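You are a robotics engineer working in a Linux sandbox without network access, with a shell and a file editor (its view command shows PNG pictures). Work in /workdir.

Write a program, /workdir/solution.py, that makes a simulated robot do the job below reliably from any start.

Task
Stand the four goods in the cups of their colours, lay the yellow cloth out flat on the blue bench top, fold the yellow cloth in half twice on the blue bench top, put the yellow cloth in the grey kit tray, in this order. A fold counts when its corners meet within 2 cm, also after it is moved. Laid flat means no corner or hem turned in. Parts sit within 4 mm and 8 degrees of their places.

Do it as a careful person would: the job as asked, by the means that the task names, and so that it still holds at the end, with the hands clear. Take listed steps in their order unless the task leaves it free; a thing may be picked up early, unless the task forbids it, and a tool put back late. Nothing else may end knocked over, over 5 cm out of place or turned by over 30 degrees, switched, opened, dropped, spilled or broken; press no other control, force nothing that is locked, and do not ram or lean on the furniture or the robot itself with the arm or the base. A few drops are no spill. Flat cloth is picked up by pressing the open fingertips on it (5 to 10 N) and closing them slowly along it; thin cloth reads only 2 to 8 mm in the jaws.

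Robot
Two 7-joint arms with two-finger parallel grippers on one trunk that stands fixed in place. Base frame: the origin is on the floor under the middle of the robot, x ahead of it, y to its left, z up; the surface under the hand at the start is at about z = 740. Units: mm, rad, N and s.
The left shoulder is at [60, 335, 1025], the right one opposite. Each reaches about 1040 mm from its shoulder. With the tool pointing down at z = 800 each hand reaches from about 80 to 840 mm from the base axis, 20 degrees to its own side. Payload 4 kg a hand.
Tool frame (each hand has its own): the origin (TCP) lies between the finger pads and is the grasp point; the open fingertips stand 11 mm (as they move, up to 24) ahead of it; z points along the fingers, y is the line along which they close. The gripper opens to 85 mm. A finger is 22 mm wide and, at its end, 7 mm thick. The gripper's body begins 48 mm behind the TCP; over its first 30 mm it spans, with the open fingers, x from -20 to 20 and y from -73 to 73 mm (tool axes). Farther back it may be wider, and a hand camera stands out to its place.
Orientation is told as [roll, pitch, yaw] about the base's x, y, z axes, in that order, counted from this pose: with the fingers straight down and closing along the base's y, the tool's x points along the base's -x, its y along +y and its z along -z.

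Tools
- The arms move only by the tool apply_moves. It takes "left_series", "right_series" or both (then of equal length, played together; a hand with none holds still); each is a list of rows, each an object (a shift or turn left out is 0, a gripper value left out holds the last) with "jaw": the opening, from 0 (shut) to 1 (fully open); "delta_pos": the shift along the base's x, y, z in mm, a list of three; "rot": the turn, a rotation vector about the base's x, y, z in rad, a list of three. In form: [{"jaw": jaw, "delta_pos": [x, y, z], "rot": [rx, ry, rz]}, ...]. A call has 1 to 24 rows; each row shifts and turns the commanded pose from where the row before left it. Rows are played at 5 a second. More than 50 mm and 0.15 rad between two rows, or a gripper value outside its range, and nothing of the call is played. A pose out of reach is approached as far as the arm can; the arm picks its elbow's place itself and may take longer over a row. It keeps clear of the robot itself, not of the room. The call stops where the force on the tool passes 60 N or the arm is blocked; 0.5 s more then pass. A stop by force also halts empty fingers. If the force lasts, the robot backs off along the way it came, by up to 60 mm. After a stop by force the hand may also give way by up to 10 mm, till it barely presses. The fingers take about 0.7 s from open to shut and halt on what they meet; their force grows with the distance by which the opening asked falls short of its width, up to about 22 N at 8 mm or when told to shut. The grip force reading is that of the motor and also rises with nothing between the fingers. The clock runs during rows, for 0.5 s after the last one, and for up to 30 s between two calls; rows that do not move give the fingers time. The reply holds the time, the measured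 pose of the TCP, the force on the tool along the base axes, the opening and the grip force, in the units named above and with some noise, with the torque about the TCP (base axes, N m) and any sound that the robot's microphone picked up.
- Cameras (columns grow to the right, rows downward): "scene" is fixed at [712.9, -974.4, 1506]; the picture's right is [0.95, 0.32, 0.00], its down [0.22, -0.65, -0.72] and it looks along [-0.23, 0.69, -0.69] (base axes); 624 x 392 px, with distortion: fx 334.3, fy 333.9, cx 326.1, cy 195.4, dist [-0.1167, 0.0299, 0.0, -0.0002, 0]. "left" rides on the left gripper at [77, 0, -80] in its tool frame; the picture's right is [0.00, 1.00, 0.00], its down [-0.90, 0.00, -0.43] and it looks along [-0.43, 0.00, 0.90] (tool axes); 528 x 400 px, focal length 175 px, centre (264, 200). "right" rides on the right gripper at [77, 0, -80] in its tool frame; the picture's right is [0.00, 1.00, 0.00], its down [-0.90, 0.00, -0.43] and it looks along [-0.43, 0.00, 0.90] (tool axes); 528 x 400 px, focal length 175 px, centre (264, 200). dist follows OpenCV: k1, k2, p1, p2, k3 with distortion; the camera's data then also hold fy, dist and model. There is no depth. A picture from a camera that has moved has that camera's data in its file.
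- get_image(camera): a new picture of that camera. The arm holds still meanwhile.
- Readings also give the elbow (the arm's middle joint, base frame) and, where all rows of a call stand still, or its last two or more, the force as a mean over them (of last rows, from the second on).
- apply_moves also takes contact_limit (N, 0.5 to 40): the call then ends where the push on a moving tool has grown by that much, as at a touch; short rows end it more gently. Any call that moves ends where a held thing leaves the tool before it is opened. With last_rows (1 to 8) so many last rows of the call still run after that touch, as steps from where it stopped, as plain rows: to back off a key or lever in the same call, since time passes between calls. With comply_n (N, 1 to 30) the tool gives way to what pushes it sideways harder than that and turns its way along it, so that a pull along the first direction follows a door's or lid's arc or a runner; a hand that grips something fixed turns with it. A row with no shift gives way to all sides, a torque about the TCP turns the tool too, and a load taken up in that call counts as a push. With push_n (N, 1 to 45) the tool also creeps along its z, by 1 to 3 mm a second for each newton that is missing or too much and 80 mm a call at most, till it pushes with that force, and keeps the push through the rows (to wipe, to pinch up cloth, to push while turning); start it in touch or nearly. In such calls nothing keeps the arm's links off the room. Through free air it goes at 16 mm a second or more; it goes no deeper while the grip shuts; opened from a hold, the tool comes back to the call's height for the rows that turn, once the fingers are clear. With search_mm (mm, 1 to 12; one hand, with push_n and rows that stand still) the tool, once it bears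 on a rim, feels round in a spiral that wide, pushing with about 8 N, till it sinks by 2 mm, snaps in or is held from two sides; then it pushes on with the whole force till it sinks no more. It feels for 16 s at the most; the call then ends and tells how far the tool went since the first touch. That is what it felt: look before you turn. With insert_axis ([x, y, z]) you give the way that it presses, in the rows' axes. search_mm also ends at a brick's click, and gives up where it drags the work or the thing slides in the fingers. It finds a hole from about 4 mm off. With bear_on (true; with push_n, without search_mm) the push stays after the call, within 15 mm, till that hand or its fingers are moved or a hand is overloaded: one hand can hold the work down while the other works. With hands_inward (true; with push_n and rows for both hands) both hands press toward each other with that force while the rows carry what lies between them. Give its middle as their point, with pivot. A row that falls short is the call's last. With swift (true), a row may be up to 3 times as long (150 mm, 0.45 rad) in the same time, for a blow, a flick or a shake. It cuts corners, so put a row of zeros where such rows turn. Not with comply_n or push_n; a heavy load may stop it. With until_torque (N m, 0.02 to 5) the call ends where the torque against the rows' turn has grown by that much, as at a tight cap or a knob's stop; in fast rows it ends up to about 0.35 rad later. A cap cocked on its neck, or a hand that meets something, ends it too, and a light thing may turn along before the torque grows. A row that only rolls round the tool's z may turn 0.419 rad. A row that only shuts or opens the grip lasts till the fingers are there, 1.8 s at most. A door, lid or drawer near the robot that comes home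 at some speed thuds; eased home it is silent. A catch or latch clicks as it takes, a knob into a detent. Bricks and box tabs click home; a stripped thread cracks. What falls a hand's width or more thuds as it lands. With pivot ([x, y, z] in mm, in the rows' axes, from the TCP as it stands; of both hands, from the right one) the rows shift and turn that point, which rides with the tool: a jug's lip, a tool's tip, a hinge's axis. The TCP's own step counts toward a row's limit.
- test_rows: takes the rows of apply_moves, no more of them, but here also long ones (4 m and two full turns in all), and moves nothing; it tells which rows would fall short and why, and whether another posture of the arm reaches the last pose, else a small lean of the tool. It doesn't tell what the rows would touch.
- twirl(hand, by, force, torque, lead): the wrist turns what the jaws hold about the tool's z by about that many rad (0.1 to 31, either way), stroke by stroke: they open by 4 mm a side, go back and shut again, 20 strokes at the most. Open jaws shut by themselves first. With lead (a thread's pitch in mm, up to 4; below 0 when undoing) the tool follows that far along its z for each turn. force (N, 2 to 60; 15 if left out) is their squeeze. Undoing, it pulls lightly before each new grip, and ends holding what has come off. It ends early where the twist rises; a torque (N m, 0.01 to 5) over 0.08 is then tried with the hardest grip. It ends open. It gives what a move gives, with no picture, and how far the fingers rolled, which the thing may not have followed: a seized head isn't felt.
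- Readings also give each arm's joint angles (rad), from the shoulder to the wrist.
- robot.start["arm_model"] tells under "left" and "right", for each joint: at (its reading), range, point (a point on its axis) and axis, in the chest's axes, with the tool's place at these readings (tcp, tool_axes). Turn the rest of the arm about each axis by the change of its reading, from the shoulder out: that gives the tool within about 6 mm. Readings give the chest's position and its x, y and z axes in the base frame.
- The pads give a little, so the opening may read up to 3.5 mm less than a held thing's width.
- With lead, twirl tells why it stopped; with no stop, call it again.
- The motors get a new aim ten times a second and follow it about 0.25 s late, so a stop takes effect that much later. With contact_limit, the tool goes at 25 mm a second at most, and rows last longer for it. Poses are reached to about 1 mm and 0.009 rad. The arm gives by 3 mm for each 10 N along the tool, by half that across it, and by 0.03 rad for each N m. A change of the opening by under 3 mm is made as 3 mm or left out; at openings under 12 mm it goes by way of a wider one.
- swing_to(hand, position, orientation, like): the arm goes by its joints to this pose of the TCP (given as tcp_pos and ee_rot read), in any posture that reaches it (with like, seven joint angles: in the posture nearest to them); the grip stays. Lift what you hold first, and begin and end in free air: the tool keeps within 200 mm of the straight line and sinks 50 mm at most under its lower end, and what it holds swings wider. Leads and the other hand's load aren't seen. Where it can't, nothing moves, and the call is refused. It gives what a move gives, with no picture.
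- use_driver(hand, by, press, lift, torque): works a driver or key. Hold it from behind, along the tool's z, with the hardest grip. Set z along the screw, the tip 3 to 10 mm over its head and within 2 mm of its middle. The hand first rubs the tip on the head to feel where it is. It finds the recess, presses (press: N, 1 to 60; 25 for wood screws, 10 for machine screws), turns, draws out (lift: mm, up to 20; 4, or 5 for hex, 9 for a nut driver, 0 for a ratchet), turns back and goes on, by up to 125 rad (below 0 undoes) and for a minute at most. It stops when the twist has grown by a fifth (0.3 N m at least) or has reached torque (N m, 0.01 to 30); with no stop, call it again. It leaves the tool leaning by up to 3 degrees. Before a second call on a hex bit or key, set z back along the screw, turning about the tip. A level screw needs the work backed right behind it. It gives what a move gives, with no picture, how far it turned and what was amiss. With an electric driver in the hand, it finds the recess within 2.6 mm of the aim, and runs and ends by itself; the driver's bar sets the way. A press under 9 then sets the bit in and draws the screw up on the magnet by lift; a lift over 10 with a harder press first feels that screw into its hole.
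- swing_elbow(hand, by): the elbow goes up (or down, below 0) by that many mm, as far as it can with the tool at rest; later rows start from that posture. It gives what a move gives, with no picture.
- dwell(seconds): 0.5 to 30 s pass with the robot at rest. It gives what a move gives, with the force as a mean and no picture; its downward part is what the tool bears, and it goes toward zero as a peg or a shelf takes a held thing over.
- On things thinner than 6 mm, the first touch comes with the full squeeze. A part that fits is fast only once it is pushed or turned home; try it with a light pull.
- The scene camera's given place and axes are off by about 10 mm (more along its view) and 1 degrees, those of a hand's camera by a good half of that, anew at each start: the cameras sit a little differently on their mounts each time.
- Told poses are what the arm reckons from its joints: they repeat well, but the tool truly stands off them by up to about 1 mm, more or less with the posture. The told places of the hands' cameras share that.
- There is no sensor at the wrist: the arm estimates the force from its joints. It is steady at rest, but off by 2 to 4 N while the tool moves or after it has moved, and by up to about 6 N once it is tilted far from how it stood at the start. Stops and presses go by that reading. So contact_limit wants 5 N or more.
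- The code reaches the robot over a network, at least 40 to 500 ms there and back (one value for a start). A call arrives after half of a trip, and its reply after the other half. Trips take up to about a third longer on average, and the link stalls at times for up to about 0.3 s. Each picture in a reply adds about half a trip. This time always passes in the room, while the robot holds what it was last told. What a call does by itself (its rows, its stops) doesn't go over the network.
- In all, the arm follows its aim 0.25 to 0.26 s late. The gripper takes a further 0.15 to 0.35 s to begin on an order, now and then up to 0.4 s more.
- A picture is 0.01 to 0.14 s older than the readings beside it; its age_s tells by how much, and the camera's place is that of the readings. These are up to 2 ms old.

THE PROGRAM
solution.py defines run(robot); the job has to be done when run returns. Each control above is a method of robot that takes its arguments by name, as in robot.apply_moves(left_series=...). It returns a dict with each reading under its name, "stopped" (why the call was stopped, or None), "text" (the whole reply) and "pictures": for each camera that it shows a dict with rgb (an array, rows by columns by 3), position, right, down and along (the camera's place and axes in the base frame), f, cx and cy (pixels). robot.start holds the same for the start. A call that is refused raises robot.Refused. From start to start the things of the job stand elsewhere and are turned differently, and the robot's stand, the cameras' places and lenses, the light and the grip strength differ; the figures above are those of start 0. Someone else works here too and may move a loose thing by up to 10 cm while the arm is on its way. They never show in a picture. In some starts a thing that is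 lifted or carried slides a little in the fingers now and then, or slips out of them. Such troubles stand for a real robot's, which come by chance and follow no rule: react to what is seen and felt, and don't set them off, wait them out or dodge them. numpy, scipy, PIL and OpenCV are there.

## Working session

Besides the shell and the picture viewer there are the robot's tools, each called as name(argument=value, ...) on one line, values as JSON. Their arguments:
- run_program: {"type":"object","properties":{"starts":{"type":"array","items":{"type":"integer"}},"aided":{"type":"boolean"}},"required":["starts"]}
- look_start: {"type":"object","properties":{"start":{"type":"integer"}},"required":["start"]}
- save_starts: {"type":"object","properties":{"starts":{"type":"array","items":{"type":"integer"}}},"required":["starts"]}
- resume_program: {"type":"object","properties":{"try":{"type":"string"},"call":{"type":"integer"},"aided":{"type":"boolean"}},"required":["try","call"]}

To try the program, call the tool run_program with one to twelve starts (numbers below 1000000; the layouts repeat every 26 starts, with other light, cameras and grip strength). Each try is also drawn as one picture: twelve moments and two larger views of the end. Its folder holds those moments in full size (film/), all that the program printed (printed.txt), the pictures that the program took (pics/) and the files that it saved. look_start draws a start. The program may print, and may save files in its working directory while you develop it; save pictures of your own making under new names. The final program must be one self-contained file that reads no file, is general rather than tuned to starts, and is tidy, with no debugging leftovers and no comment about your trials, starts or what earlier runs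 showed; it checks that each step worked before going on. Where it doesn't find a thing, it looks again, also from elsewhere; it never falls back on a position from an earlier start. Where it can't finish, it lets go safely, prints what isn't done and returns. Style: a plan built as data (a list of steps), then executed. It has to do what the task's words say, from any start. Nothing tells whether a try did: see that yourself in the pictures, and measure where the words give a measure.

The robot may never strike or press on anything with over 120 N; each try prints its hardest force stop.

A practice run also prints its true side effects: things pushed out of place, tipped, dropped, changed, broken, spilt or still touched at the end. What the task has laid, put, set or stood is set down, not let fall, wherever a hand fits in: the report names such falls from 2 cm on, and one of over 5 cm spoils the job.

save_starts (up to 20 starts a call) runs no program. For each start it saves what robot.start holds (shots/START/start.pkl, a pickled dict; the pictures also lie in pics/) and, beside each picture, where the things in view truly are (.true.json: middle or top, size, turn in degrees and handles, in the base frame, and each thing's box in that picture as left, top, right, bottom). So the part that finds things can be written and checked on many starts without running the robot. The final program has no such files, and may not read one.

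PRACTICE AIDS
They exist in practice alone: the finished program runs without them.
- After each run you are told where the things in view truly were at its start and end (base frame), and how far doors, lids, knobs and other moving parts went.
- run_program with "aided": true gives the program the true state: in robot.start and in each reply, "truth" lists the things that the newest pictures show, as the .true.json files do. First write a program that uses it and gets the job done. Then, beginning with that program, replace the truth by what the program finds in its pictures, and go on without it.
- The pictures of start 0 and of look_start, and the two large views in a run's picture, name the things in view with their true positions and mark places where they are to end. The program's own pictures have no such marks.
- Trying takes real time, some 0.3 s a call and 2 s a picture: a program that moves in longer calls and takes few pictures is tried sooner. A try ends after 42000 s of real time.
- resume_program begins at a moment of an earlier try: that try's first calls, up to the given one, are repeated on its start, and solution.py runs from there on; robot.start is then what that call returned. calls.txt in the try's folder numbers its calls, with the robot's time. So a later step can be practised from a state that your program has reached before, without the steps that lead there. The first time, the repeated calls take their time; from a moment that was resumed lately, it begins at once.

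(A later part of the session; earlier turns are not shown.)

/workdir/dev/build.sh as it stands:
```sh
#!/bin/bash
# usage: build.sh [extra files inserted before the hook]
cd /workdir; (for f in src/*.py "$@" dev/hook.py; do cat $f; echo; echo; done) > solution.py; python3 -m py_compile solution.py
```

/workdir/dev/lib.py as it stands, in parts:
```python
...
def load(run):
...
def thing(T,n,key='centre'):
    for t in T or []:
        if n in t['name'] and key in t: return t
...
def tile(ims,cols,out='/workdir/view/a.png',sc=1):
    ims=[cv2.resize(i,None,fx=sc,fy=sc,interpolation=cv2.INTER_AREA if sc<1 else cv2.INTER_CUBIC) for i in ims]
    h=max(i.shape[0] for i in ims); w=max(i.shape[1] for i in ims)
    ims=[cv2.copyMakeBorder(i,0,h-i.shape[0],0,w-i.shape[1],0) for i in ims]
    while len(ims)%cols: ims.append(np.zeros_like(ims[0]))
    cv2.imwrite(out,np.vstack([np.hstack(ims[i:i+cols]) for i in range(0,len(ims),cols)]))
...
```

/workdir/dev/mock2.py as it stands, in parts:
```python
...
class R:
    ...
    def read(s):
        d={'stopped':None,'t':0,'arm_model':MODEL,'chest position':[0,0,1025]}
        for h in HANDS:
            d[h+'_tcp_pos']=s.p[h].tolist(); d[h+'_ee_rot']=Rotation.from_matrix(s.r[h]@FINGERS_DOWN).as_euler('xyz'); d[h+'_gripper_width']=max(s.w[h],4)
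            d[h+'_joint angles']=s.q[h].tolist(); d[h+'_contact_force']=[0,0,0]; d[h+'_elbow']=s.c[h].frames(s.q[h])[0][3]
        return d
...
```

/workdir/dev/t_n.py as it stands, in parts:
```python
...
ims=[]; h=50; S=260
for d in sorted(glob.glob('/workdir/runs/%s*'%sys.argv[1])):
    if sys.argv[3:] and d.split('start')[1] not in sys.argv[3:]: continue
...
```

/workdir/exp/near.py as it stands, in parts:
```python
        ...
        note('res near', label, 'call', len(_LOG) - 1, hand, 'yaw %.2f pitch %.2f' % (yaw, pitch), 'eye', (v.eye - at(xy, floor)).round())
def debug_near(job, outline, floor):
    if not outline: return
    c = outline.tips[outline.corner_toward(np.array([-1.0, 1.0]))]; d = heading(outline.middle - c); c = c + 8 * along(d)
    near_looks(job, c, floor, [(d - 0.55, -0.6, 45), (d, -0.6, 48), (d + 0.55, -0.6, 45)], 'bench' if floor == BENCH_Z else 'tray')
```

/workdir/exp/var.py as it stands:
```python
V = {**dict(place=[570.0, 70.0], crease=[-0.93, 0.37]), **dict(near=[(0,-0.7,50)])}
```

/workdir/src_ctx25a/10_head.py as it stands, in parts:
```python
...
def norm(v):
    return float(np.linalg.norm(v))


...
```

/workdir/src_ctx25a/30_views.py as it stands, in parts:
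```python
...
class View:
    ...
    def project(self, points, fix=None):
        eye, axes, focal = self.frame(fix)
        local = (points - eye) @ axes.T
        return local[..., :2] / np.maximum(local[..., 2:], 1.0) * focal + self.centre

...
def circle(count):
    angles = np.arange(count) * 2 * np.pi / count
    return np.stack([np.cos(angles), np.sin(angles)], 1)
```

View /workdir/view/a.png

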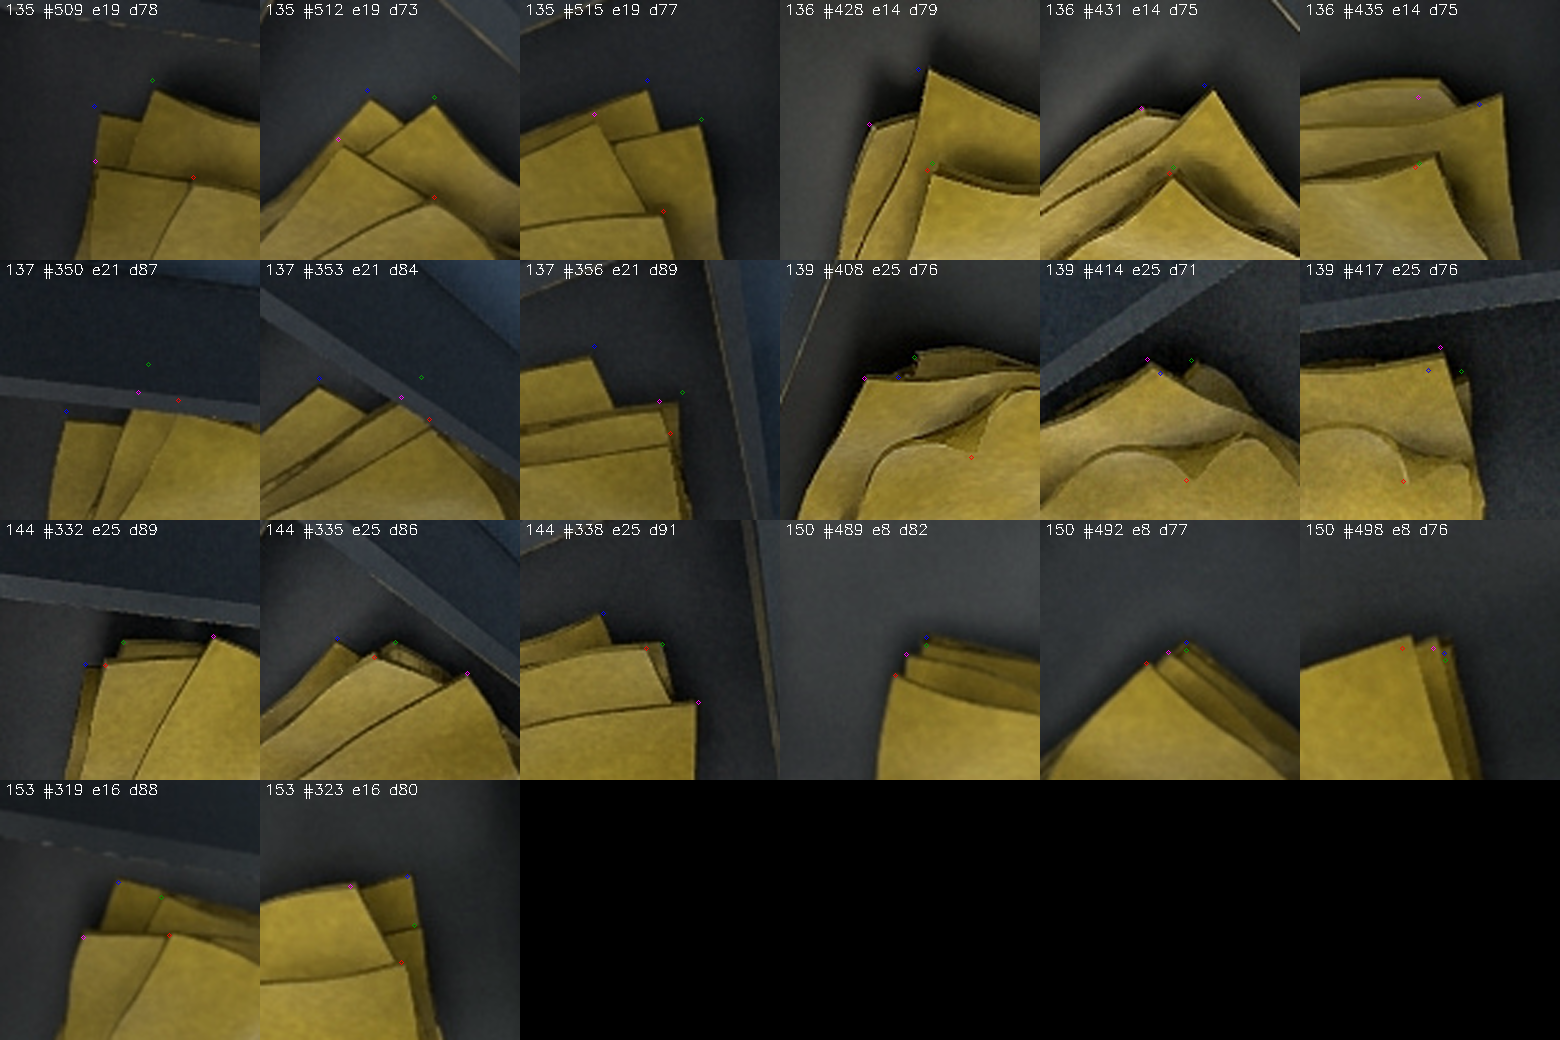

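```bash
cd /workdir && cat src/72_cloth_hands.py
```

```text
# ---------------------------------------------------------------- handling the cloth

# The fingers close across the yaw, from the opening, while the hand shifts by the level vector draw.
# The hand leans away from the other one by the splay, and while it closes, back from the draw by the tilt.
Grip = namedtuple("Grip", "xy yaw opening draw splay tilt", defaults=(np.zeros(2), 0.0, 0.0))
# A place on the hands' way: the middle between them, their height, the heading from the right hand to the left one,
# and how many mm a row they go there.
Stop = namedtuple("Stop", "middle height heading step", defaults=(25,))


class Lay(namedtuple("Lay", "stops direction over_edge")):
    """The way on which hanging cloth is laid down, the direction in which it is pulled at the end,
    and whether it is drawn over the bench's edge."""

    @property
    def end(self):
        return self.stops[-1].middle

    @property
    def heading(self):
        return self.stops[-1].heading


STAND_FRONT = 160.0    # the robot's own stand reaches this far ahead
PUSH = 7.0             # newtons with which the fingertips press on the cloth

PARKED = {"left": Pose(np.array([470.0, 360.0, 950.0]), tool(np.pi), JAW_MAX),
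          "right": Pose(np.array([460.0, -450.0, 950.0]), tool(-2.6), JAW_MAX)}
RETREATS = {"left": [(0, 0, 0), (-170, 10, 50), (130, 10, 200)], "right": [(0, 0, 0), (-100, -260, 30)]}


def reaching(hand, tip, yaw, jaw=0.0, splay=np.zeros(2), level=False, closest=279.0):
    """The pose with the fingertips at tip, leant from or toward the shoulder as far as the arm requires;
    if level, only in the way that keeps both fingertips at one height."""
    outward = unit((tip - SHOULDER[hand])[:2]) if posture(hand, tip, FINGERS_DOWN).span > 450 else along(np.pi)
    if level:
        outward = along(yaw) * np.copysign(1.0, along(yaw) @ outward)
    poses = []
    for lean in np.arange(0.0, 0.6 if level else 1.2, 0.04):
        rot = tool(yaw, 0.0, splay + lean * outward)
        pose = Pose(tip - rot[:, 2] * fingertip(jaw), rot, jaw)
        arm = posture(hand, pose.pos, rot)
        slack = min(714 - arm.span, arm.span - closest, 200 * (1.88 - arm.bend), 200 * (arm.bend - 0.33))
        if slack > 0:
            return pose
        poses.append((slack - 20 * lean, pose))
    return max(poses, key=lambda option: option[0])[1]


def slant(pose):
    return float(np.arccos(np.clip(-pose.rot[2, 2], -1, 1)))


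def overhead(xy, distance):
    """A pose from which the left hand's camera sees what lies round xy, clear of its own fingers."""
    outward = xy - SHOULDER["left"][:2]
    xy = xy + max(380 - norm(outward), 0) * unit(outward)
    for lean in np.arange(0.0, 0.7, 0.05):
        rot = tool(np.pi, 0.0, lean * unit(outward))
        pose = Pose(at(xy, BENCH_Z) - rot @ np.array([77 - 0.1 * distance, 0, distance - 80]), rot, JAW_MAX)
        if ease("left", pose.pos, rot) > 0:
            break
    return pose


def look_at_cloth(job, label="seen"):
    """Find the whole outline of the cloth, first where it is expected and then along the bench."""
    job.unwind()
    bench, xy, outline = job.bench, job.cloth_place, None
    places = [np.array([(bench.near + bench.far) / 2 - 60, bench.left - y]) for y in (300, 550, 750)]
    for distance in (420, 460, 500, 500, 500, 500):
        xy = np.clip(xy, [300, -200], [720, bench.left - 200])
        job.shift(with_parked({"left": overhead(xy, distance)}))
        outline, whole = trace_cloth(job.look("left"))
        if whole or not outline and not places:
            break
        xy = outline.middle if outline else places.pop(0)
    if not outline:
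        raise Trouble("the cloth was not found")
    job.cloth, job.cloth_place = outline, outline.middle
    debug_tell(job, label, job.cloth)


def cloth_room(job, points):
    """How far points lie inside the part of the bench where the hands can work on the cloth."""
    cups = np.array([job.tray.cup(colour) for colour in CUPS])
    to_cups = np.linalg.norm(points[..., None, :] - cups, axis=-1).min(-1)
    return np.min([(job.bench.margins(points) - [20, 60, 12, 130]).min(-1), job.tray.distance(points) - 40, to_cups - 95], 0)


def clearance(job, poses):
    """How far the hands in these poses stay from the tray, the goods and the walls, less a margin."""
    points = job.obstacles()
    return min(min(hand_gap(pose, points[np.linalg.norm(points - pose.pos, axis=1) < 220]), job.wall_gap(pose) - 10) - 8
               for pose in poses)


def plan_landings(job, angles, span, width, length, travels, signs=(1, -1), wish=None):
    """Lays with these headings that have room on the bench, those that are easiest to reach first. They pull the
    cloth along while lowering it, at first so gently that the bench draws its lower edge back. The function wish
    adds costs for the places where they might end."""
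    bench = job.bench
    ends = np.stack(np.meshgrid(np.arange(max(bench.near, 255), bench.far, 10.0), np.arange(-200, 420, 10.0)), -1).reshape(-1, 2)
    border = np.array([(a, b) for a in np.linspace(0, 1, 6) for b in np.linspace(-0.5, 0.5, 5) if a in (0, 1) or abs(b) == 0.5])
    options = []
    for angle, sign, travel in itertools.product(angles, signs, travels):
        line, direction = along(angle), sign * across(along(angle))
        # The cloth's lower edge first touches the bench some way after the start.
        swept = ends[:, None] + (15 - border[:, :1] * (0.9 * travel + 15)) * direction + border[:, 1:] * width * line
        cost = 4 * np.maximum(-cloth_room(job, swept).min(1), 0) + 0.6 * (max(travels) - travel) + 100 * abs(angle - angles[0])
        for hand, (back, most) in itertools.product(HANDS, ((0, 690), (0.8 * travel, 760), (travel, 820))):
            tips = ends - back * direction + SIDE[hand] * span / 2 * line
            distance = np.linalg.norm(tips - SHOULDER[hand][:2], axis=1)
            cost += (0.5 * np.maximum(distance - most, 0) + 0.03 * distance) * (1 if span else 0.3)
            cost += 0.5 * np.maximum(400 - distance, 0) + 2 * np.maximum(260 - tips[:, 0], 0)
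            cost += 4 * np.maximum(138 - bench.margins(tips)[:, 1], 0)
        if wish:
            cost += wish(ends, direction)
        knee = 0.7 * length
        bend = min(1.15 * knee, 0.62 * travel)
        way = [(travel, length + 15, 40), (bend, knee, 25), ((bend + 25) / 2, knee / 2 + 14, 25), (25, 25, 25), (0, 11, 15)]
        stops = [Stop(ends[cost.argmin()] - back * direction, height, angle, step) for back, height, step in way]
        options.append((cost.min(), Lay(stops, direction, False)))
    return [lay for _, lay in sorted(options, key=lambda option: option[0])]


def plan_drags(job, width, length, margins):
    """Lays that lower the cloth in front of the bench and draw it up over the edge, which keeps it taut all the way,
    until it lies a margin inside."""
    near, lays = job.bench.near, []
    drop = near - min(50.0, (near - STAND_FRONT) / 2)
    swept = np.array([(x, y) for x in np.linspace(near + 20, near + length + 30, 10) for y in (-width / 2, width / 2)])
    lanes = [y for y in np.arange(0.0, 400, 10) if cloth_room(job, swept + [0, y]).min() > -10]
    for y, margin in itertools.product(lanes[:7:6], margins):
        end = near + length + margin
        way = [(drop, length + 15, 40), (drop, length - 50, 25), (near - 5, 30, 30), (end - 15, 16, 20), (end, 11, 20)]
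        lays.append(Lay([Stop(np.array([x, y]), height, np.pi / 2, step) for x, height, step in way], along(0.0), True))
    return lays


class Hold:
    """Grips for one hand or both, and the poses in which the hands carry the cloth by them."""

    def __init__(self, grips):
        self.grips, self.slack = grips, 0.0
        self.level_below = 28.0     # below this height both fingertips of a hand stay level
        tips = {hand: grip.xy + grip.draw for hand, grip in grips.items()}
        line = tips["left"] - tips["right"] if len(grips) == 2 else np.zeros(2)
        self.middle, self.span = np.mean(list(tips.values()), 0), norm(line)
        self.heading = np.pi / 2 + wrap(heading(line) - np.pi / 2)

    def poses(self, stop, wider=0.0):
        reach = (self.span + self.slack + wider) / 2 * along(stop.heading)
        return {hand: reaching(hand, at(stop.middle + SIDE[hand] * reach, BENCH_Z + stop.height),
                               grip.yaw + stop.heading - self.heading, 0.0,
                               -SIDE[hand] * grip.splay * along(stop.heading), level=stop.height < self.level_below)
                for hand, grip in self.grips.items()}

    def leg(self, stop, wider=0.0):
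        return {**self.poses(stop, wider), "step": stop.step}

    def open_poses(self, height):
        return {hand: reaching(hand, at(grip.xy, BENCH_Z + height), grip.yaw, grip.opening,
                               grip.tilt * unit(grip.draw) - SIDE[hand] * grip.splay * along(self.heading), level=True)
                for hand, grip in self.grips.items()}

    def comfort(self, job, lay):
        """How well the arms can take these grips and make the lay with them; below 0 they cannot."""
        first, taken = lay.stops[0], self.open_poses(5)
        aloft = [self.poses(Stop((self.middle + first.middle) / 2, 150, (self.heading + first.heading) / 2)),
                 self.poses(first._replace(height=200))]
        low = [self.poses(stop) for stop in lay.stops if stop.height <= 30]
        comforts = [ease(hand, pose.pos, pose.rot) for poses in [taken] + low for hand, pose in poses.items()]
        comforts += [3 * clearance(job, poses.values()) for poses in (taken, aloft[1], low[0], low[-1])]
        comforts += [roll_room(hand, [poses[hand] for poses in [taken] + aloft + low]) for hand in self.grips]
        if len(self.grips) == 2:
            others = [hovering(taken), self.poses(Stop(self.middle, 60, self.heading))]
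            comforts += [2 * arm_gap(poses) for poses in [taken, low[0], low[-1]] + aloft + others]
        return min(comforts) + 0.02 * np.minimum(comforts, 150).mean()


def best_hold(job, grips, lays_for):
    """Share two grips out to the hands, or give one to the left, and turn each hand the way that suits it best.
    Returns the hold, the first of its lays that the arms can make, and their comfort."""
    options = []
    for order in itertools.permutations(grips):
        hold = Hold(dict(zip(HANDS, order)))
        if abs(hold.heading - np.pi / 2) > 1.9:
            continue
        flipped = [Hold({hand: grip._replace(yaw=grip.yaw + flip) for hand, grip, flip in zip(HANDS, order, flips)})
                  for flips in itertools.product((0, np.pi), repeat=len(grips))]
        for lay in lays_for(hold)[:8]:
            options.append(max(((each, lay, each.comfort(job, lay)) for each in flipped), key=lambda option: option[2]))
            if options[-1][2] > 0:
                break
    return max(options, key=lambda option: (option[2] > 0 and option[1].over_edge, option[2]))


def holding(job):
    return [hand for hand in HANDS if 0.7 < job.arms.opening(hand) < 18]


def hovering(poses):
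    """The poses raised over the goods, with the hands a little farther apart."""
    return {hand: pose._replace(pos=pose.pos + [0, 30 * SIDE[hand] * (len(poses) - 1), 145]) for hand, pose in poses.items()}


def with_parked(poses, *later):
    """These poses, and for a hand that has none a place out of the other's way, also at its later poses."""
    def gap(parked):
        return min(70.0, *(arm_gap({**parked, **each}) for low in (poses, *later) for each in (low, hovering(low))))

    places = [{hand: PARKED[hand]._replace(pos=PARKED[hand].pos + retreat)}
              for hand in HANDS if hand not in poses for retreat in RETREATS[hand]]
    return {**max(places, key=gap, default={}), **poses}


def lower_hands(job, poses):
    job.go({hand: pose._replace(pos=pose.pos + 40 * UP) for hand, pose in poses.items()},
           {**{hand: pose._replace(pos=pose.pos + 11 * np.sin(slant(pose)) * UP) for hand, pose in poses.items()}, "step": 15})


def approach(job, poses, *later):
    """Bring the hands from above to just over these poses, and park a hand that has none."""
    job.shift({**with_parked(poses, *later), **hovering(poses)})
    lower_hands(job, poses)


def pinch(job, hold, push=PUSH):
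    approach(job, hold.open_poses(5 + (TRAY_FLOOR_Z - BENCH_Z) * (job.tray.distance(hold.middle) < 0)))
    return gather(job, hold.grips, push)


def push_reading(job, hands, push):
    """What the hands, which touch nothing now, will read when they press with at least this force."""
    return push + float(np.clip(max(job.arms.force(hand)[2] for hand in hands), 0, 3))


def gather(job, grips, push):
    """Press the open fingertips on the cloth and close them along it. Returns whether all grips took;
    if not, the hands let go."""
    arms, push = job.arms, push_reading(job, grips, push)
    rows = int(np.ceil(max(grip.opening for grip in grips.values()) / 13))
    if arms.move(*({hand: Pose(arms.pos(hand) + share * at(grip.draw, 0.0), None, (1 - share) * grip.opening)
                    for hand, grip in grips.items()} for share in np.minimum(np.arange(rows + 3) / rows, 1)), push_n=push):
        arms.move({**{hand: Pose(jaw=0.0) for hand in grips}, "rows": 4}, push_n=push)
    debug("pinched", [arms.opening(hand) for hand in grips], [round(arms.tip(hand)[2]) for hand in grips])
    if set(holding(job)) >= set(grips):
        return True
    open_hands(job, {hand: -at(grip.draw, 0.0)[:2] for hand, grip in grips.items()}, 50.0)
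    return False


def hang_and_lay(job, hold, lay):
    """Lift the cloth until it hangs free, and lay it down."""
    first = lay.stops[0]
    legs = [hold.leg(Stop(hold.middle, 27, hold.heading), -hold.slack)]
    for share in np.linspace(0, 1, 5)[1:]:
        stop = Stop(hold.middle + share ** 2 * (first.middle - hold.middle), 50 + (first.height - 50) * min(1.5 * share, 1),
                    hold.heading + share * (first.heading - hold.heading), first.step)
        legs.append(hold.leg(stop, (share - 1) * hold.slack))
    job.overhang = lay.over_edge
    for part in (legs + [{"rows": 4}], map(hold.leg, lay.stops[1:])):
        job.go(*part)
        if set(holding(job)) != set(hold.grips):
            raise Trouble("the cloth slipped out of the fingers")
    job.overhang = False


def open_hands(job, shifts, opening):
    """Open the fingers while the hands shift by their level vectors, and lift them off."""
    here = {hand: job.arms.pos(hand) for hand in shifts}
    legs = [{hand: Pose(here[hand] + share * at(shift, 0.0), None, share * opening) for hand, shift in shifts.items()}
            for share in (1 / 3, 2 / 3, 1, 1)]
    job.go(*legs)
    job.draw_back({**{hand: Pose(here[hand] + at(1.3 * shift, 70.0)) for hand, shift in shifts.items()}, "step": 24})


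def free_hands(job):
    """Set down whatever cloth the hands still hold, where the bench is clear, and open them."""
    hands = holding(job)
    empty = [hand for hand in HANDS if hand not in hands]
    if empty:
        job.arms.move({hand: Pose(jaw=45.0) for hand in empty}, {}, {hand: job.rise(hand)[hand] for hand in empty})
    if hands:
        job.arms.move({"left": Pose(), **{hand: PARKED[hand] for hand in empty}})
        hold = Hold({hand: Grip(job.arms.tip(hand)[:2], yaw_of(job.arms.rot(hand)), 0.0, splay=0.15) for hand in hands})
        height = max(job.arms.tip(hands[0])[2] - BENCH_Z, 250.0 * job.overhang)
        if height > 70:
            lay = plan_landings(job, [np.pi / 2], 200, 300, height, [300], [1])[0]
            job.arms.move(*(hold.leg(stop._replace(heading=hold.heading)) for stop in [Stop(hold.middle, height, 0.0)] + lay.stops))
        open_hands(job, {hand: np.zeros(2) for hand in hands}, 45.0)
    job.overhang = False
    job.unwind()
```

```bash
cd /workdir && cat dev/t_r.py; python dev/t_r.py 102_start135 491 499; python dev/t_r.py 102_start153 297 310;  python dev/t_r.py 102_start150 471 478; grep -A12 "## res near bench" runs/102_start140/dbg.txt | grep -v "^[0-9]* get" | tail -22 | cut -c1-220
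```

```text
# corners relative to the left tip per call: t_r.py RUN from to
import sys,pickle,numpy as np
sys.path.insert(0,'/workdir/dev'); from lib import *
L=pickle.load(open('/workdir/runs/%s/log.pkl'%sys.argv[1],'rb')); order=None
for i in range(int(sys.argv[2]),int(sys.argv[3])+1):
    r=L[i][1]; t=[t for t in r.get('truth') or [] if 'own_corners' in t]
    if 'left_tcp_pos' not in r or not t: continue
    c=np.array(t[0]['own_corners']); order=np.argsort(c[:,2]) if order is None else order
    tip={h:np.array(r[h+'_tcp_pos'])+(Rotation.from_euler('xyz',r[h+'_ee_rot']).as_matrix()@FINGERS_DOWN)[:,2]*fingertip(r[h+'_gripper_width']) for h in HANDS}
    print(i,L[i][0][:5],'err %2d'%np.linalg.norm(c[:,None]-c,axis=2).max(),(c[order]-tip['left']).round().astype(int).tolist(),'L',tip['left'].round(),'span %.0f'%norm(tip['left']-tip['right']),r['left_gripper_width'],r['right_gripper_width'],np.round(r['left_contact_force']),np.round(r['right_contact_force']))
491 apply err 14 [[-119, 22, -3], [-117, 23, -1], [-122, 22, 0], [-112, 24, 9]] L [611.  39. 744.] span 117 4.3 5.3 [ 1. -0. 12.] [-2.  0. 13.]
494 apply err 29 [[4, 14, -139], [4, 25, -128], [-4, 12, -131], [-12, 17, -114]] L [ 510. -123.  907.] span 120 4.3 3.1 [-1.  0.  0.] [2. 2. 0.]
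495 apply err 32 [[10, 15, -138], [9, 25, -126], [-3, 11, -131], [-12, 15, -114]] L [ 416. -285.  914.] span 120 4.3 3.1 [-2. -0. -1.] [ 2.  3. -1.]
496 apply err 17 [[-125, 24, -12], [-117, 30, -11], [-124, 15, -10], [-110, 21, -3]] L [ 625. -287.  757.] span 117 4.3 3.1 [-2.  0.  3.] [0. 1. 1.]
499 apply err 19 [[-140, 21, -11], [-132, 27, -10], [-139, 12, -9], [-124, 18, -1]] L [ 637. -287.  756.] span 118 23.5 23.5 [-2.  0.  0.] [ 0.  0. -0.]
297 apply err 15 [[-113, 17, -2], [-111, 20, -2], [-121, 22, 3], [-106, 25, 4]] L [430.  36. 743.] span 115 4.3 4.3 [ 4. -3. 15.] [ 2.  1. 16.]
300 apply err 22 [[-10, 17, -130], [-7, 23, -117], [-16, 18, -129], [-15, 21, -108]] L [332. -80. 903.] span 120 4.3 3.6 [-1. -3.  1.] [0. 3. 0.]
301 apply err 22 [[-7, 21, -130], [-5, 25, -116], [-12, 19, -129], [-12, 22, -108]] L [ 254. -183.  916.] span 120 4.3 3.6 [-1. -1.  2.] [-0.  2.  0.]
302 swing err 22 [[-7, 21, -130], [-6, 25, -117], [-13, 19, -129], [-13, 22, -108]] L [ 254. -183.  916.] span 120 4.3 3.6 [-1. -2.  1.] [-0.  3.  0.]
303 apply err 23 [[-9, 21, -130], [-11, 24, -117], [-18, 18, -129], [-17, 22, -108]] L [ 215. -234.  916.] span 120 4.3 3.6 [-1. -3.  1.] [1. 2. 0.]
304 swing err 22 [[-6, 20, -130], [-4, 24, -117], [-11, 18, -129], [-12, 22, -108]] L [ 215. -234.  915.] span 120 4.3 3.6 [-1. -3.  0.] [-1.  2.  1.]
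305 apply err 22 [[-6, 20, -131], [-4, 24, -118], [-11, 18, -130], [-11, 22, -109]] L [ 214. -234.  916.] span 120 4.3 3.6 [-1. -3.  1.] [-1.  2.  1.]
306 swing err 22 [[-7, 19, -131], [-5, 24, -118], [-12, 18, -130], [-12, 21, -109]] L [ 214. -234.  916.] span 120 4.3 3.6 [-1. -4.  1.] [-1.  3.  0.]
307 apply err 22 [[-7, 19, -131], [-5, 24, -118], [-11, 18, -130], [-12, 22, -109]] L [ 214. -234.  916.] span 120 4.3 3.6 [-1. -4.  1.] [-1.  3.  0.]
308 apply err 17 [[-122, 28, -10], [-114, 27, -9], [-129, 20, -4], [-115, 22, -3]] L [ 425. -236.  755.] span 116 4.3 3.6 [-2. -1.  2.] [-1.  1.  2.]
471 apply err  5 [[-115, 19, -1], [-114, 20, 0], [-115, 20, 2], [-117, 17, 3]] L [510.  38. 742.] span 118 7.4 6.6 [ 4. -1. 13.] [ 6. -3. 14.]
474 apply err 11 [[-13, 17, -120], [-14, 17, -118], [-18, 17, -118], [-23, 16, -115]] L [ 420. -104.  902.] span 120 7.4 6.6 [-2. -1.  1.] [ 0.  1. -0.]
475 apply err 16 [[7, 17, -121], [-1, 17, -118], [-4, 17, -118], [-9, 15, -116]] L [ 314. -286.  916.] span 120 7.4 6.6 [-1. -1. -1.] [2. 2. 1.]
476 apply err  7 [[-115, 20, -11], [-115, 19, -9], [-117, 18, -7], [-119, 15, -7]] L [ 524. -287.  756.] span 118 7.0 6.6 [-2. -2.  2.] [1. 0. 0.]
```

```bash
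cd /workdir && for s in 135 136 137 139 144 150 153; do d=runs/102_start$s; n=$(grep "## res pinched" $d/dbg.txt | tail -1 | awk '{print $5}'); echo "$s $(grep variant $d/dbg.txt | head -1) $(grep -c 'pinched \[' $d/dbg.txt)"; python dev/t_r.py 102_start$s $((n-1)) $((n+3)) | cut -c1-170; done; cat dev/t_s.py; cat dev/vk.sh exp/s5.py; grep -B6 "Could not put" runs/102_start140/dbg.txt | head -9 | cut -c1-220
```

```text
135 ## variant 0.12 34.00 17
491 apply err 14 [[-119, 22, -3], [-117, 23, -1], [-122, 22, 0], [-112, 24, 9]] L [611.  39. 744.] span 117 4.3 5.3 [ 1. -0. 12.] [-2.  0. 13.]
494 apply err 29 [[4, 14, -139], [4, 25, -128], [-4, 12, -131], [-12, 17, -114]] L [ 510. -123.  907.] span 120 4.3 3.1 [-1.  0.  0.] [2. 2. 0.]
495 apply err 32 [[10, 15, -138], [9, 25, -126], [-3, 11, -131], [-12, 15, -114]] L [ 416. -285.  914.] span 120 4.3 3.1 [-2. -0. -1.] [ 2.  3. -1.]
136 ## variant 0.18 29.00 13
410 apply err 10 [[-115, 18, 0], [-119, 12, 0], [-117, 19, 3], [-117, 19, 7]] L [463.  36. 743.] span 116 6.1 4.6 [ 3.  0. 14.] [ 4.  3. 12.]
413 apply err 29 [[-8, 29, -128], [2, 15, -138], [-9, 13, -124], [-18, 16, -117]] L [373. -83. 902.] span 119 4.2 4.6 [ 1.  0. -0.] [-0.  2. -0.]
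414 apply err 44 [[-5, 27, -129], [28, 15, -136], [-4, 13, -124], [-13, 16, -118]] L [ 266. -237.  916.] span 119 4.2 4.6 [-0. -0.  0.] [-0.  2. -1.]
137 ## variant 0.12 29.00 7
334 apply err  9 [[-124, 18, -2], [-119, 25, 0], [-123, 23, 1], [-117, 21, 4]] L [613. 158. 743.] span 118 12.0 12.0 [ 7. -0. 13.] [ 2.  1. 14.]
337 apply err 41 [[-2, 13, -144], [-12, 27, -129], [-23, 23, -125], [-26, 24, -112]] L [507.  11. 905.] span 119 12.0 10.8 [ 1.  1. -2.] [-2.  2.  0.]
338 apply err 38 [[14, 15, -143], [12, 28, -128], [-6, 23, -127], [-10, 24, -114]] L [ 413. -136.  912.] span 119 12.0 10.8 [ 2. -0. -2.] [-1.  1.  1.]
139 ## variant 0.18 29.00 9
388 apply err 24 [[-119, 23, 1], [-124, 15, 4], [-135, 20, 5], [-115, 8, 13]] L [462.  38. 743.] span 117 6.0 8.0 [ 3. -0. 15.] [ 2.  0. 12.]
391 apply err 40 [[11, 14, -136], [4, 10, -142], [-17, 12, -144], [-22, 3, -116]] L [ 372. -102.  902.] span 120 4.1 3.6 [-0.  0.  0.] [ 3. -0.  0.]
392 apply err 40 [[10, 14, -137], [4, 9, -141], [-16, 11, -143], [-22, 2, -115]] L [ 300. -225.  914.] span 119 4.1 3.6 [-2.  0.  1.] [1. 0. 1.]
144 ## variant 0.18 29.00 6
316 apply err 20 [[-127, 13, -2], [-127, 20, 2], [-134, 22, 6], [-117, 28, 7]] L [565.  38. 743.] span 119 6.4 8.4 [ 4.  1. 13.] [ 4. -0. 13.]
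319 apply err 46 [[11, 6, -143], [-18, 22, -130], [-22, 20, -132], [-20, 23, -113]] L [472. -82. 901.] span 119 3.9 6.4 [ 1. -2. -2.] [ 0.  1. -0.]
320 apply err 38 [[6, 8, -143], [-11, 23, -131], [-15, 20, -133], [-14, 23, -114]] L [ 364. -236.  914.] span 119 3.9 6.4 [ 1. -2. -2.] [-0.  1. -1.]
150 ## variant 0.12 34.00 8
471 apply err  5 [[-115, 19, -1], [-114, 20, 0], [-115, 20, 2], [-117, 17, 3]] L [510.  38. 742.] span 118 7.4 6.6 [ 4. -1. 13.] [ 6. -3. 14.]
474 apply err 11 [[-13, 17, -120], [-14, 17, -118], [-18, 17, -118], [-23, 16, -115]] L [ 420. -104.  902.] span 120 7.4 6.6 [-2. -1.  1.] [ 0.  1. -0.]
475 apply err 16 [[7, 17, -121], [-1, 17, -118], [-4, 17, -118], [-9, 15, -116]] L [ 314. -286.  916.] span 120 7.4 6.6 [-1. -1. -1.] [2. 2. 1.]
153 ## variant 0.12 34.00 8
297 apply err 15 [[-113, 17, -2], [-111, 20, -2], [-121, 22, 3], [-106, 25, 4]] L [430.  36. 743.] span 115 4.3 4.3 [ 4. -3. 15.] [ 2.  1. 16.]
300 apply err 22 [[-10, 17, -130], [-7, 23, -117], [-16, 18, -129], [-15, 21, -108]] L [332. -80. 903.] span 120 4.3 3.6 [-1. -3.  1.] [0. 3. 0.]
301 apply err 22 [[-7, 21, -130], [-5, 25, -116], [-12, 19, -129], [-12, 22, -108]] L [ 254. -183.  916.] span 120 4.3 3.6 [-1. -1.  2.] [-0.  2.  0.]
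# stow experiment: grips zoomed at pinched/down + last views: t_s.py RUN
import sys,re; sys.path.insert(0,'/workdir/dev'); from lib import *
ims=[]
for run in sys.argv[1:]:
    L,c,V=load(run); V={v.i:v for v in V}; txt=open('/workdir/runs/%s/dbg.txt'%run).read()
    last=lambda k:[int(x) for x in re.findall(r'## (?:res )?%s call (\d+)'%k,txt)][-1]
    z=lambda i,a,b,h,w:cv2.resize(np.clip(bgr(V[i])[a:a+h,b:b+w].astype(float)*1.4,0,255).astype(np.uint8),(420,300),interpolation=cv2.INTER_CUBIC)
    p,d=last('pinched'),last('down')
    ims+=[z(p,170,184,100,140),z(p+1,170,194,100,140),z(last('up'),120,130,150,210),z(d,130,100,200,280),z(d+1,130,200,200,280),z(max(V),50,120,200,280)]
tile(ims,3,sc=1)
#!/bin/bash
cd /workdir; echo "V = {**dict(place=[570.0, 70.0], crease=[-0.93, 0.37]), **dict($1)}" > exp/var.py; dev/build.sh exp/dbg.py exp/near.py exp/state.py exp/var.py ${2:-exp/s5.py}
VAR.update(V)
_EXTRA = dict(cloth_place=np.array(V['place']), missed_folds=0, crease=np.array(V['crease']), load=None, upset=set(), overhang=False)
def experiment(job):
    job.arms.side_wall = job.bench.left
    look_at_cloth(job, 'folded')
    if V.get('near0'):
        c = np.array(truth(job)['own_corners']).mean(0)[:2]; d = heading(job.cloth.middle - c)
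        near_looks(job, c, BENCH_Z, [(d + a, p, b) for a, p, b in V['near0']], 'bench')
    try: stow_cloth(job)
    except Spoilt as s: note('res spoilt', s)
    t = truth(job); c = np.array(t['own_corners']).mean(0)[:2]; d = heading(t['centre'][:2] - c)
    near_looks(job, c, TRAY_FLOOR_Z, [(d + a, p, b) for a, p, b in V.get('near', [])], 'tray')
PLAN[:] = [Step('exp', experiment, free_hands, 0, 1)]
    away -0.01 [0.19961539608400503, 0.19537854722166947] 42.12 15.63
## res near skip -1.33 -0.60 -38
## res near skip -0.78 -0.60 -5
483 t971.9 mv13  l[536, 323, 1128] w85.1 F[-1, -1, -1] e365 r[402, 63, 908] w85.1 F[0, 0, 1] e-168 
484 t973.6 swing_elbow {'hand': 'right', 'by': 200.0} r[401, 63, 908] w85.1 F[0, 0, 0] e-148  right hand out of reach, approached as far as the arm can: row 1
485 t976.5 mv6  l[600, 370, 1149] w85.1 F[-2, 0, -2] e416 r[378, 265, 890] w85.1 F[0, -1, -1] e7  right hand out of reach, approached as far as the arm can: row 5 (row 5: the arm would meet the other arm; short by 12.0 m
## Could not put the cloth in the tray: right hand out of reach, approached as far as the arm can.
--
## variant 0.18 29.00
```

```bash
cd /workdir && python dev/t_s.py 102_start135 102_start153 102_start150 102_start137 102_start144
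```

```text
(no output)
```

View /workdir/view/a.png

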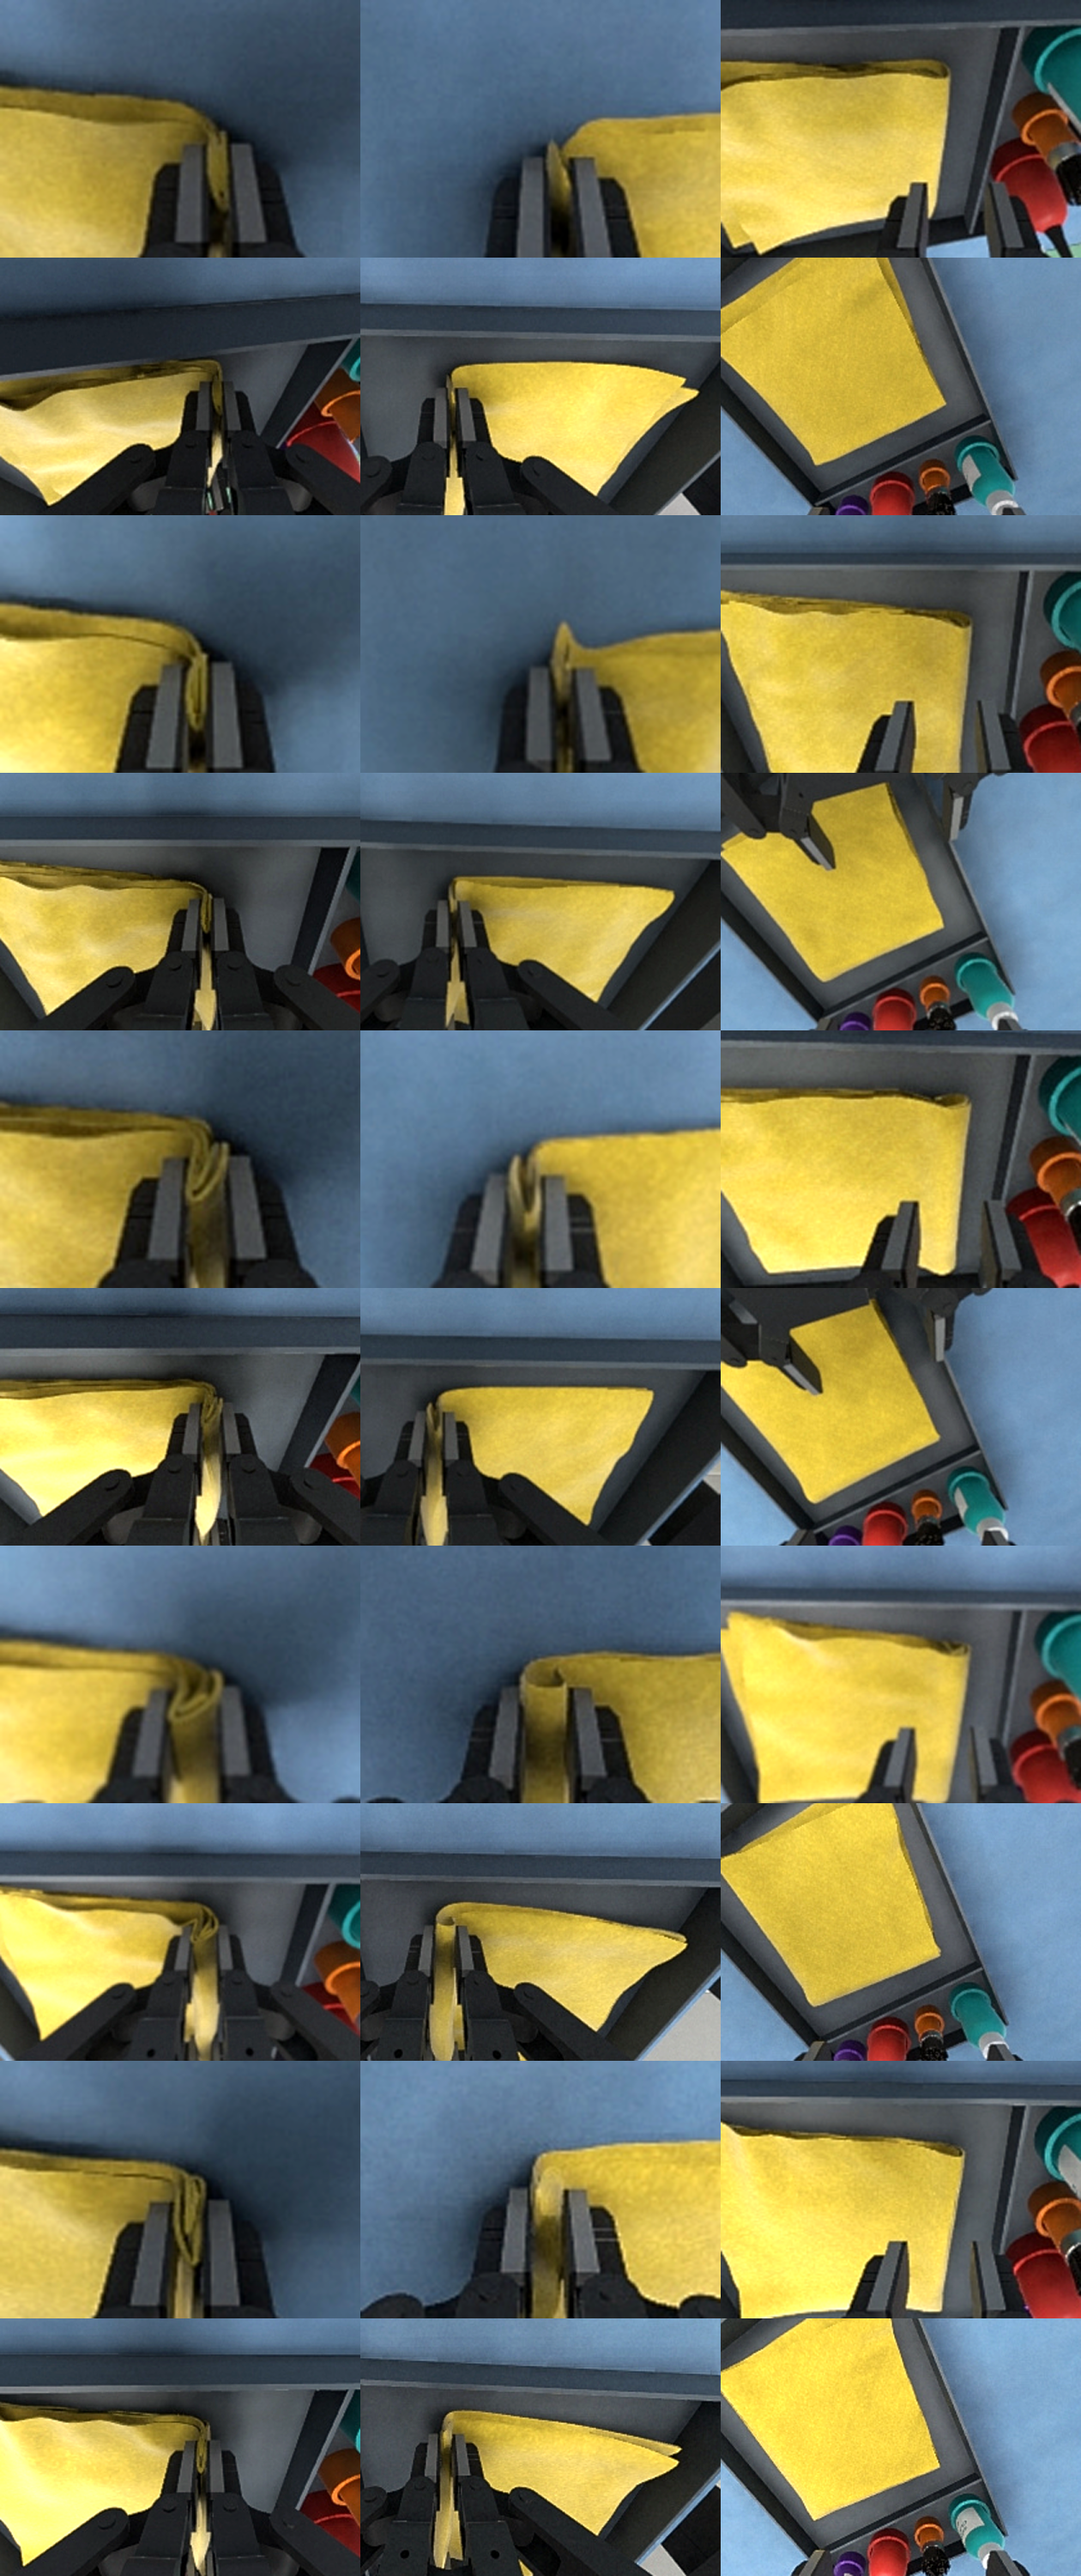

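```bash
cd /workdir && cat > dev/t_h0.py <<'EOF'
import sys,re; sys.path.insert(0,'/workdir/dev'); from lib import *
rows=[]; n=0
for d in sorted(glob.glob('/workdir/runs/%s*'%sys.argv[1])):
    ev=[int(m[1]) for m in re.finditer(r'## res hook0 call (\d+)',open(d+'/dbg.txt').read())]
    if not ev: continue
    L,cams,V=load(os.path.basename(d)); Vi={v.i:v for v in V}
    for i in ev:
        v=Vi[i]; xy=np.array(L[i-1][1][v.hand+'_tcp_pos'])[:2]; C=np.array(thing(v.truth,'cloth')['own_corners']); c=C[np.linalg.norm(C[:,:2]-xy,axis=1).argmin()]
        p=v.project(c[None])[0]; h=36; z=190/2/h; m=np.array([int(264+0.5*(p[0]-264)),244])
        im=cv2.resize(np.clip(bgr(v)[m[1]-h:m[1]+h,m[0]-h:m[0]+h]*1.4,0,255).astype(np.uint8),(190,190),interpolation=cv2.INTER_CUBIC)
        cv2.circle(im,tuple(int(x) for x in (p-m+h+0.5)*z),2,(0,0,255),1)
        cv2.putText(im,'%d: %s z%.0f'%(n,d[-3:],c[2]-740),(4,14),0,0.5,(255,255,255),1); rows.append(im); n+=1
tile(rows,8)
EOF
python dev/t_h0.py 102; cat exp/state.py | cut -c1-200; dev/vk.sh "depth=43.0"; sed -i 's/^def debug_near(job, outline, floor):/def debug_near(job, outline, floor):\n    if not VAR.get("closeups", True): return/' exp/near.py; dev/vk.sh "depth=43.0, closeups=False"
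```

```text
_STATES = [{'run': '099_start152', 'cams': {'left': {'mount': [-0.6670600000000173, -35.98501000000006, -104.73132999999983], 'fix': [-4.785440001213122, 1.7185520962073488, -4.260625876161861, 0.0031

def _resume(self, robot):
    self.robot, self.arms, self.views = robot, Arms(robot), []
    if 'left_tcp_pos' not in robot.start: self.arms.call('dwell', seconds=0.5)
    def gap(s):
        return sum(norm(Camera(pics[h], self.arms.pos(h)).mount - s['cams'][h]['mount']) for h in pics)
    pics = {h: robot.get_image(camera=h)['pictures'][h] for h in HANDS} if len(_STATES) > 1 else {}
    s = min(_STATES, key=gap); note('state of', s['run'], [round(gap(s), 2) for s in _STATES])
    self.cameras = {}
    for h in HANDS:
        self.cameras[h] = Camera.__new__(Camera); vars(self.cameras[h]).update({k: np.array(x, np.float32 if k == 'gain' else float) for k, x in s['cams'][h].items()})
    self.bench, self.tray = Bench(*s['bench']), Tray(*s['tray'])
    self.goods, self.seated, self.lost, self.heap = {}, set(GOODS), set(), np.zeros((0, 3))
    set_tray(self, self.tray)
    for k, x in globals().get('_EXTRA', {}).items(): setattr(self, k, x)
Job.__init__ = _resume
```

View /workdir/view/a.png

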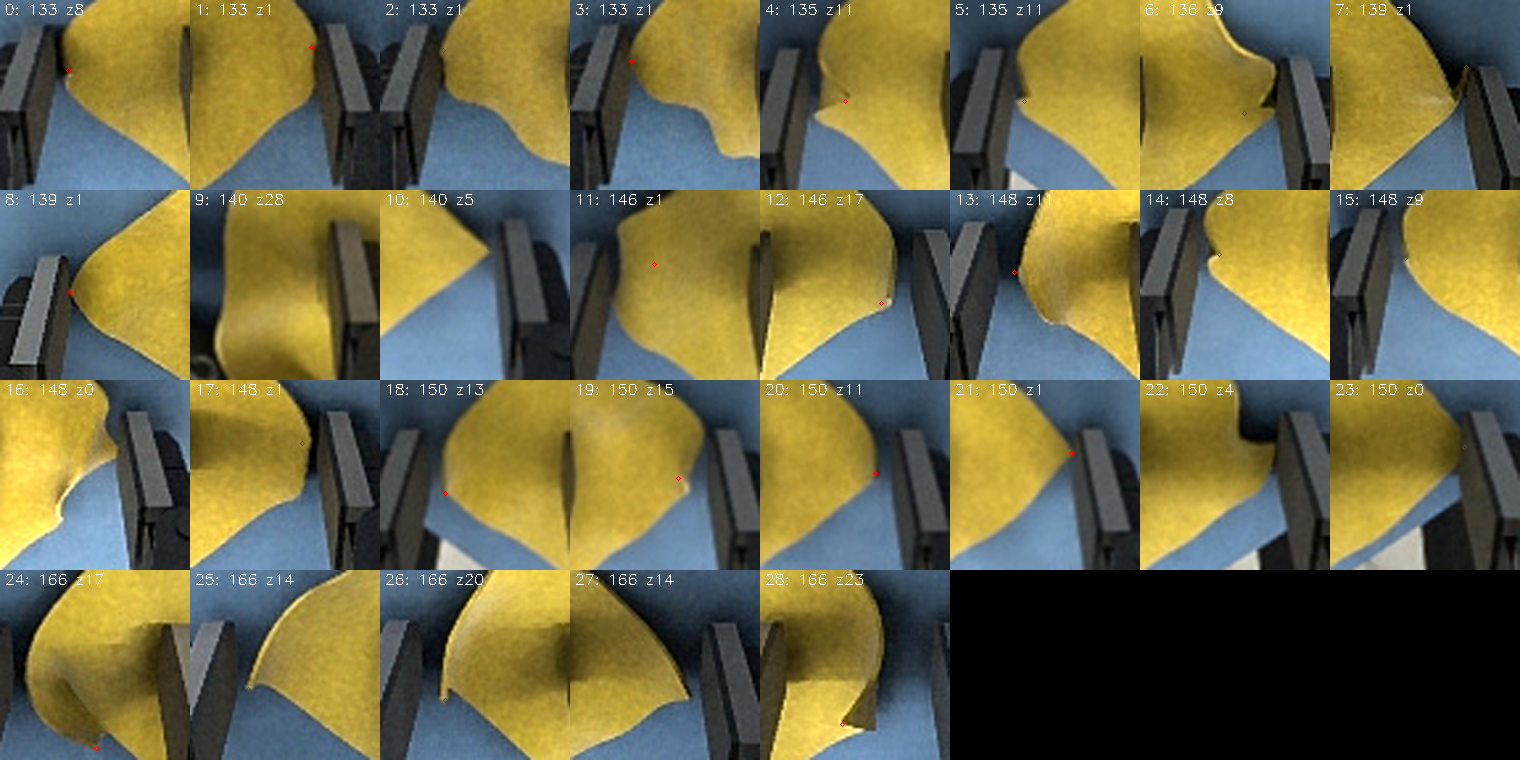

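resume_program(try="099_start152", call=252, aided=true)

```text
start 152: the program ran to its end; ended at 542 s after 56 calls; force stops 0; side effects: none; picture: runs/103_start152/film.png
truly, at the start (base frame, mm): teal spray bottle middle [812.0, -75.0, 794.0], turned -102.0 degrees; orange keyboard brush middle [613.0, 81.0, 779.0], turned 65.0 degrees; red air blower middle [604.0, -71.0, 796.0], turned 44.0 degrees; purple swab tube middle [517.0, 5.0, 786.0], turned -179.0 degrees; yellow cloth middle [572.0, 257.0, 760.0], its own corners [[529.0, 252.0, 741.0], [616.0, 208.0, 741.0], [641.0, 169.0, 781.0], [604.0, 389.0, 743.0]], 26% lying open; blue bench top top [655.0, 45.0, 740.0], turned -90.0 degrees; grey kit tray top [529.0, -245.0, 744.0], turned -90.0 degrees; grey kit tray middle [565.0, -245.0, 755.0], turned -90.0 degrees
truly, at the end (base frame, mm): teal spray bottle middle [672.0, -166.0, 798.0], turned -82.0 degrees; orange keyboard brush middle [671.0, -217.0, 783.0], turned 38.0 degrees; red air blower middle [671.0, -270.0, 800.0], turned -102.0 degrees; purple swab tube middle [671.0, -326.0, 790.0], turned 132.0 degrees; yellow cloth middle [529.0, -239.0, 749.0], its own corners [[460.0, -160.0, 747.0], [466.0, -156.0, 753.0], [464.0, -156.0, 757.0], [462.0, -161.0, 745.0]], 25% lying open; blue bench top top [655.0, 45.0, 740.0], turned -90.0 degrees; grey kit tray top [529.0, -245.0, 744.0], turned -90.0 degrees; grey kit tray middle [565.0, -245.0, 755.0], turned -90.0 degrees
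```

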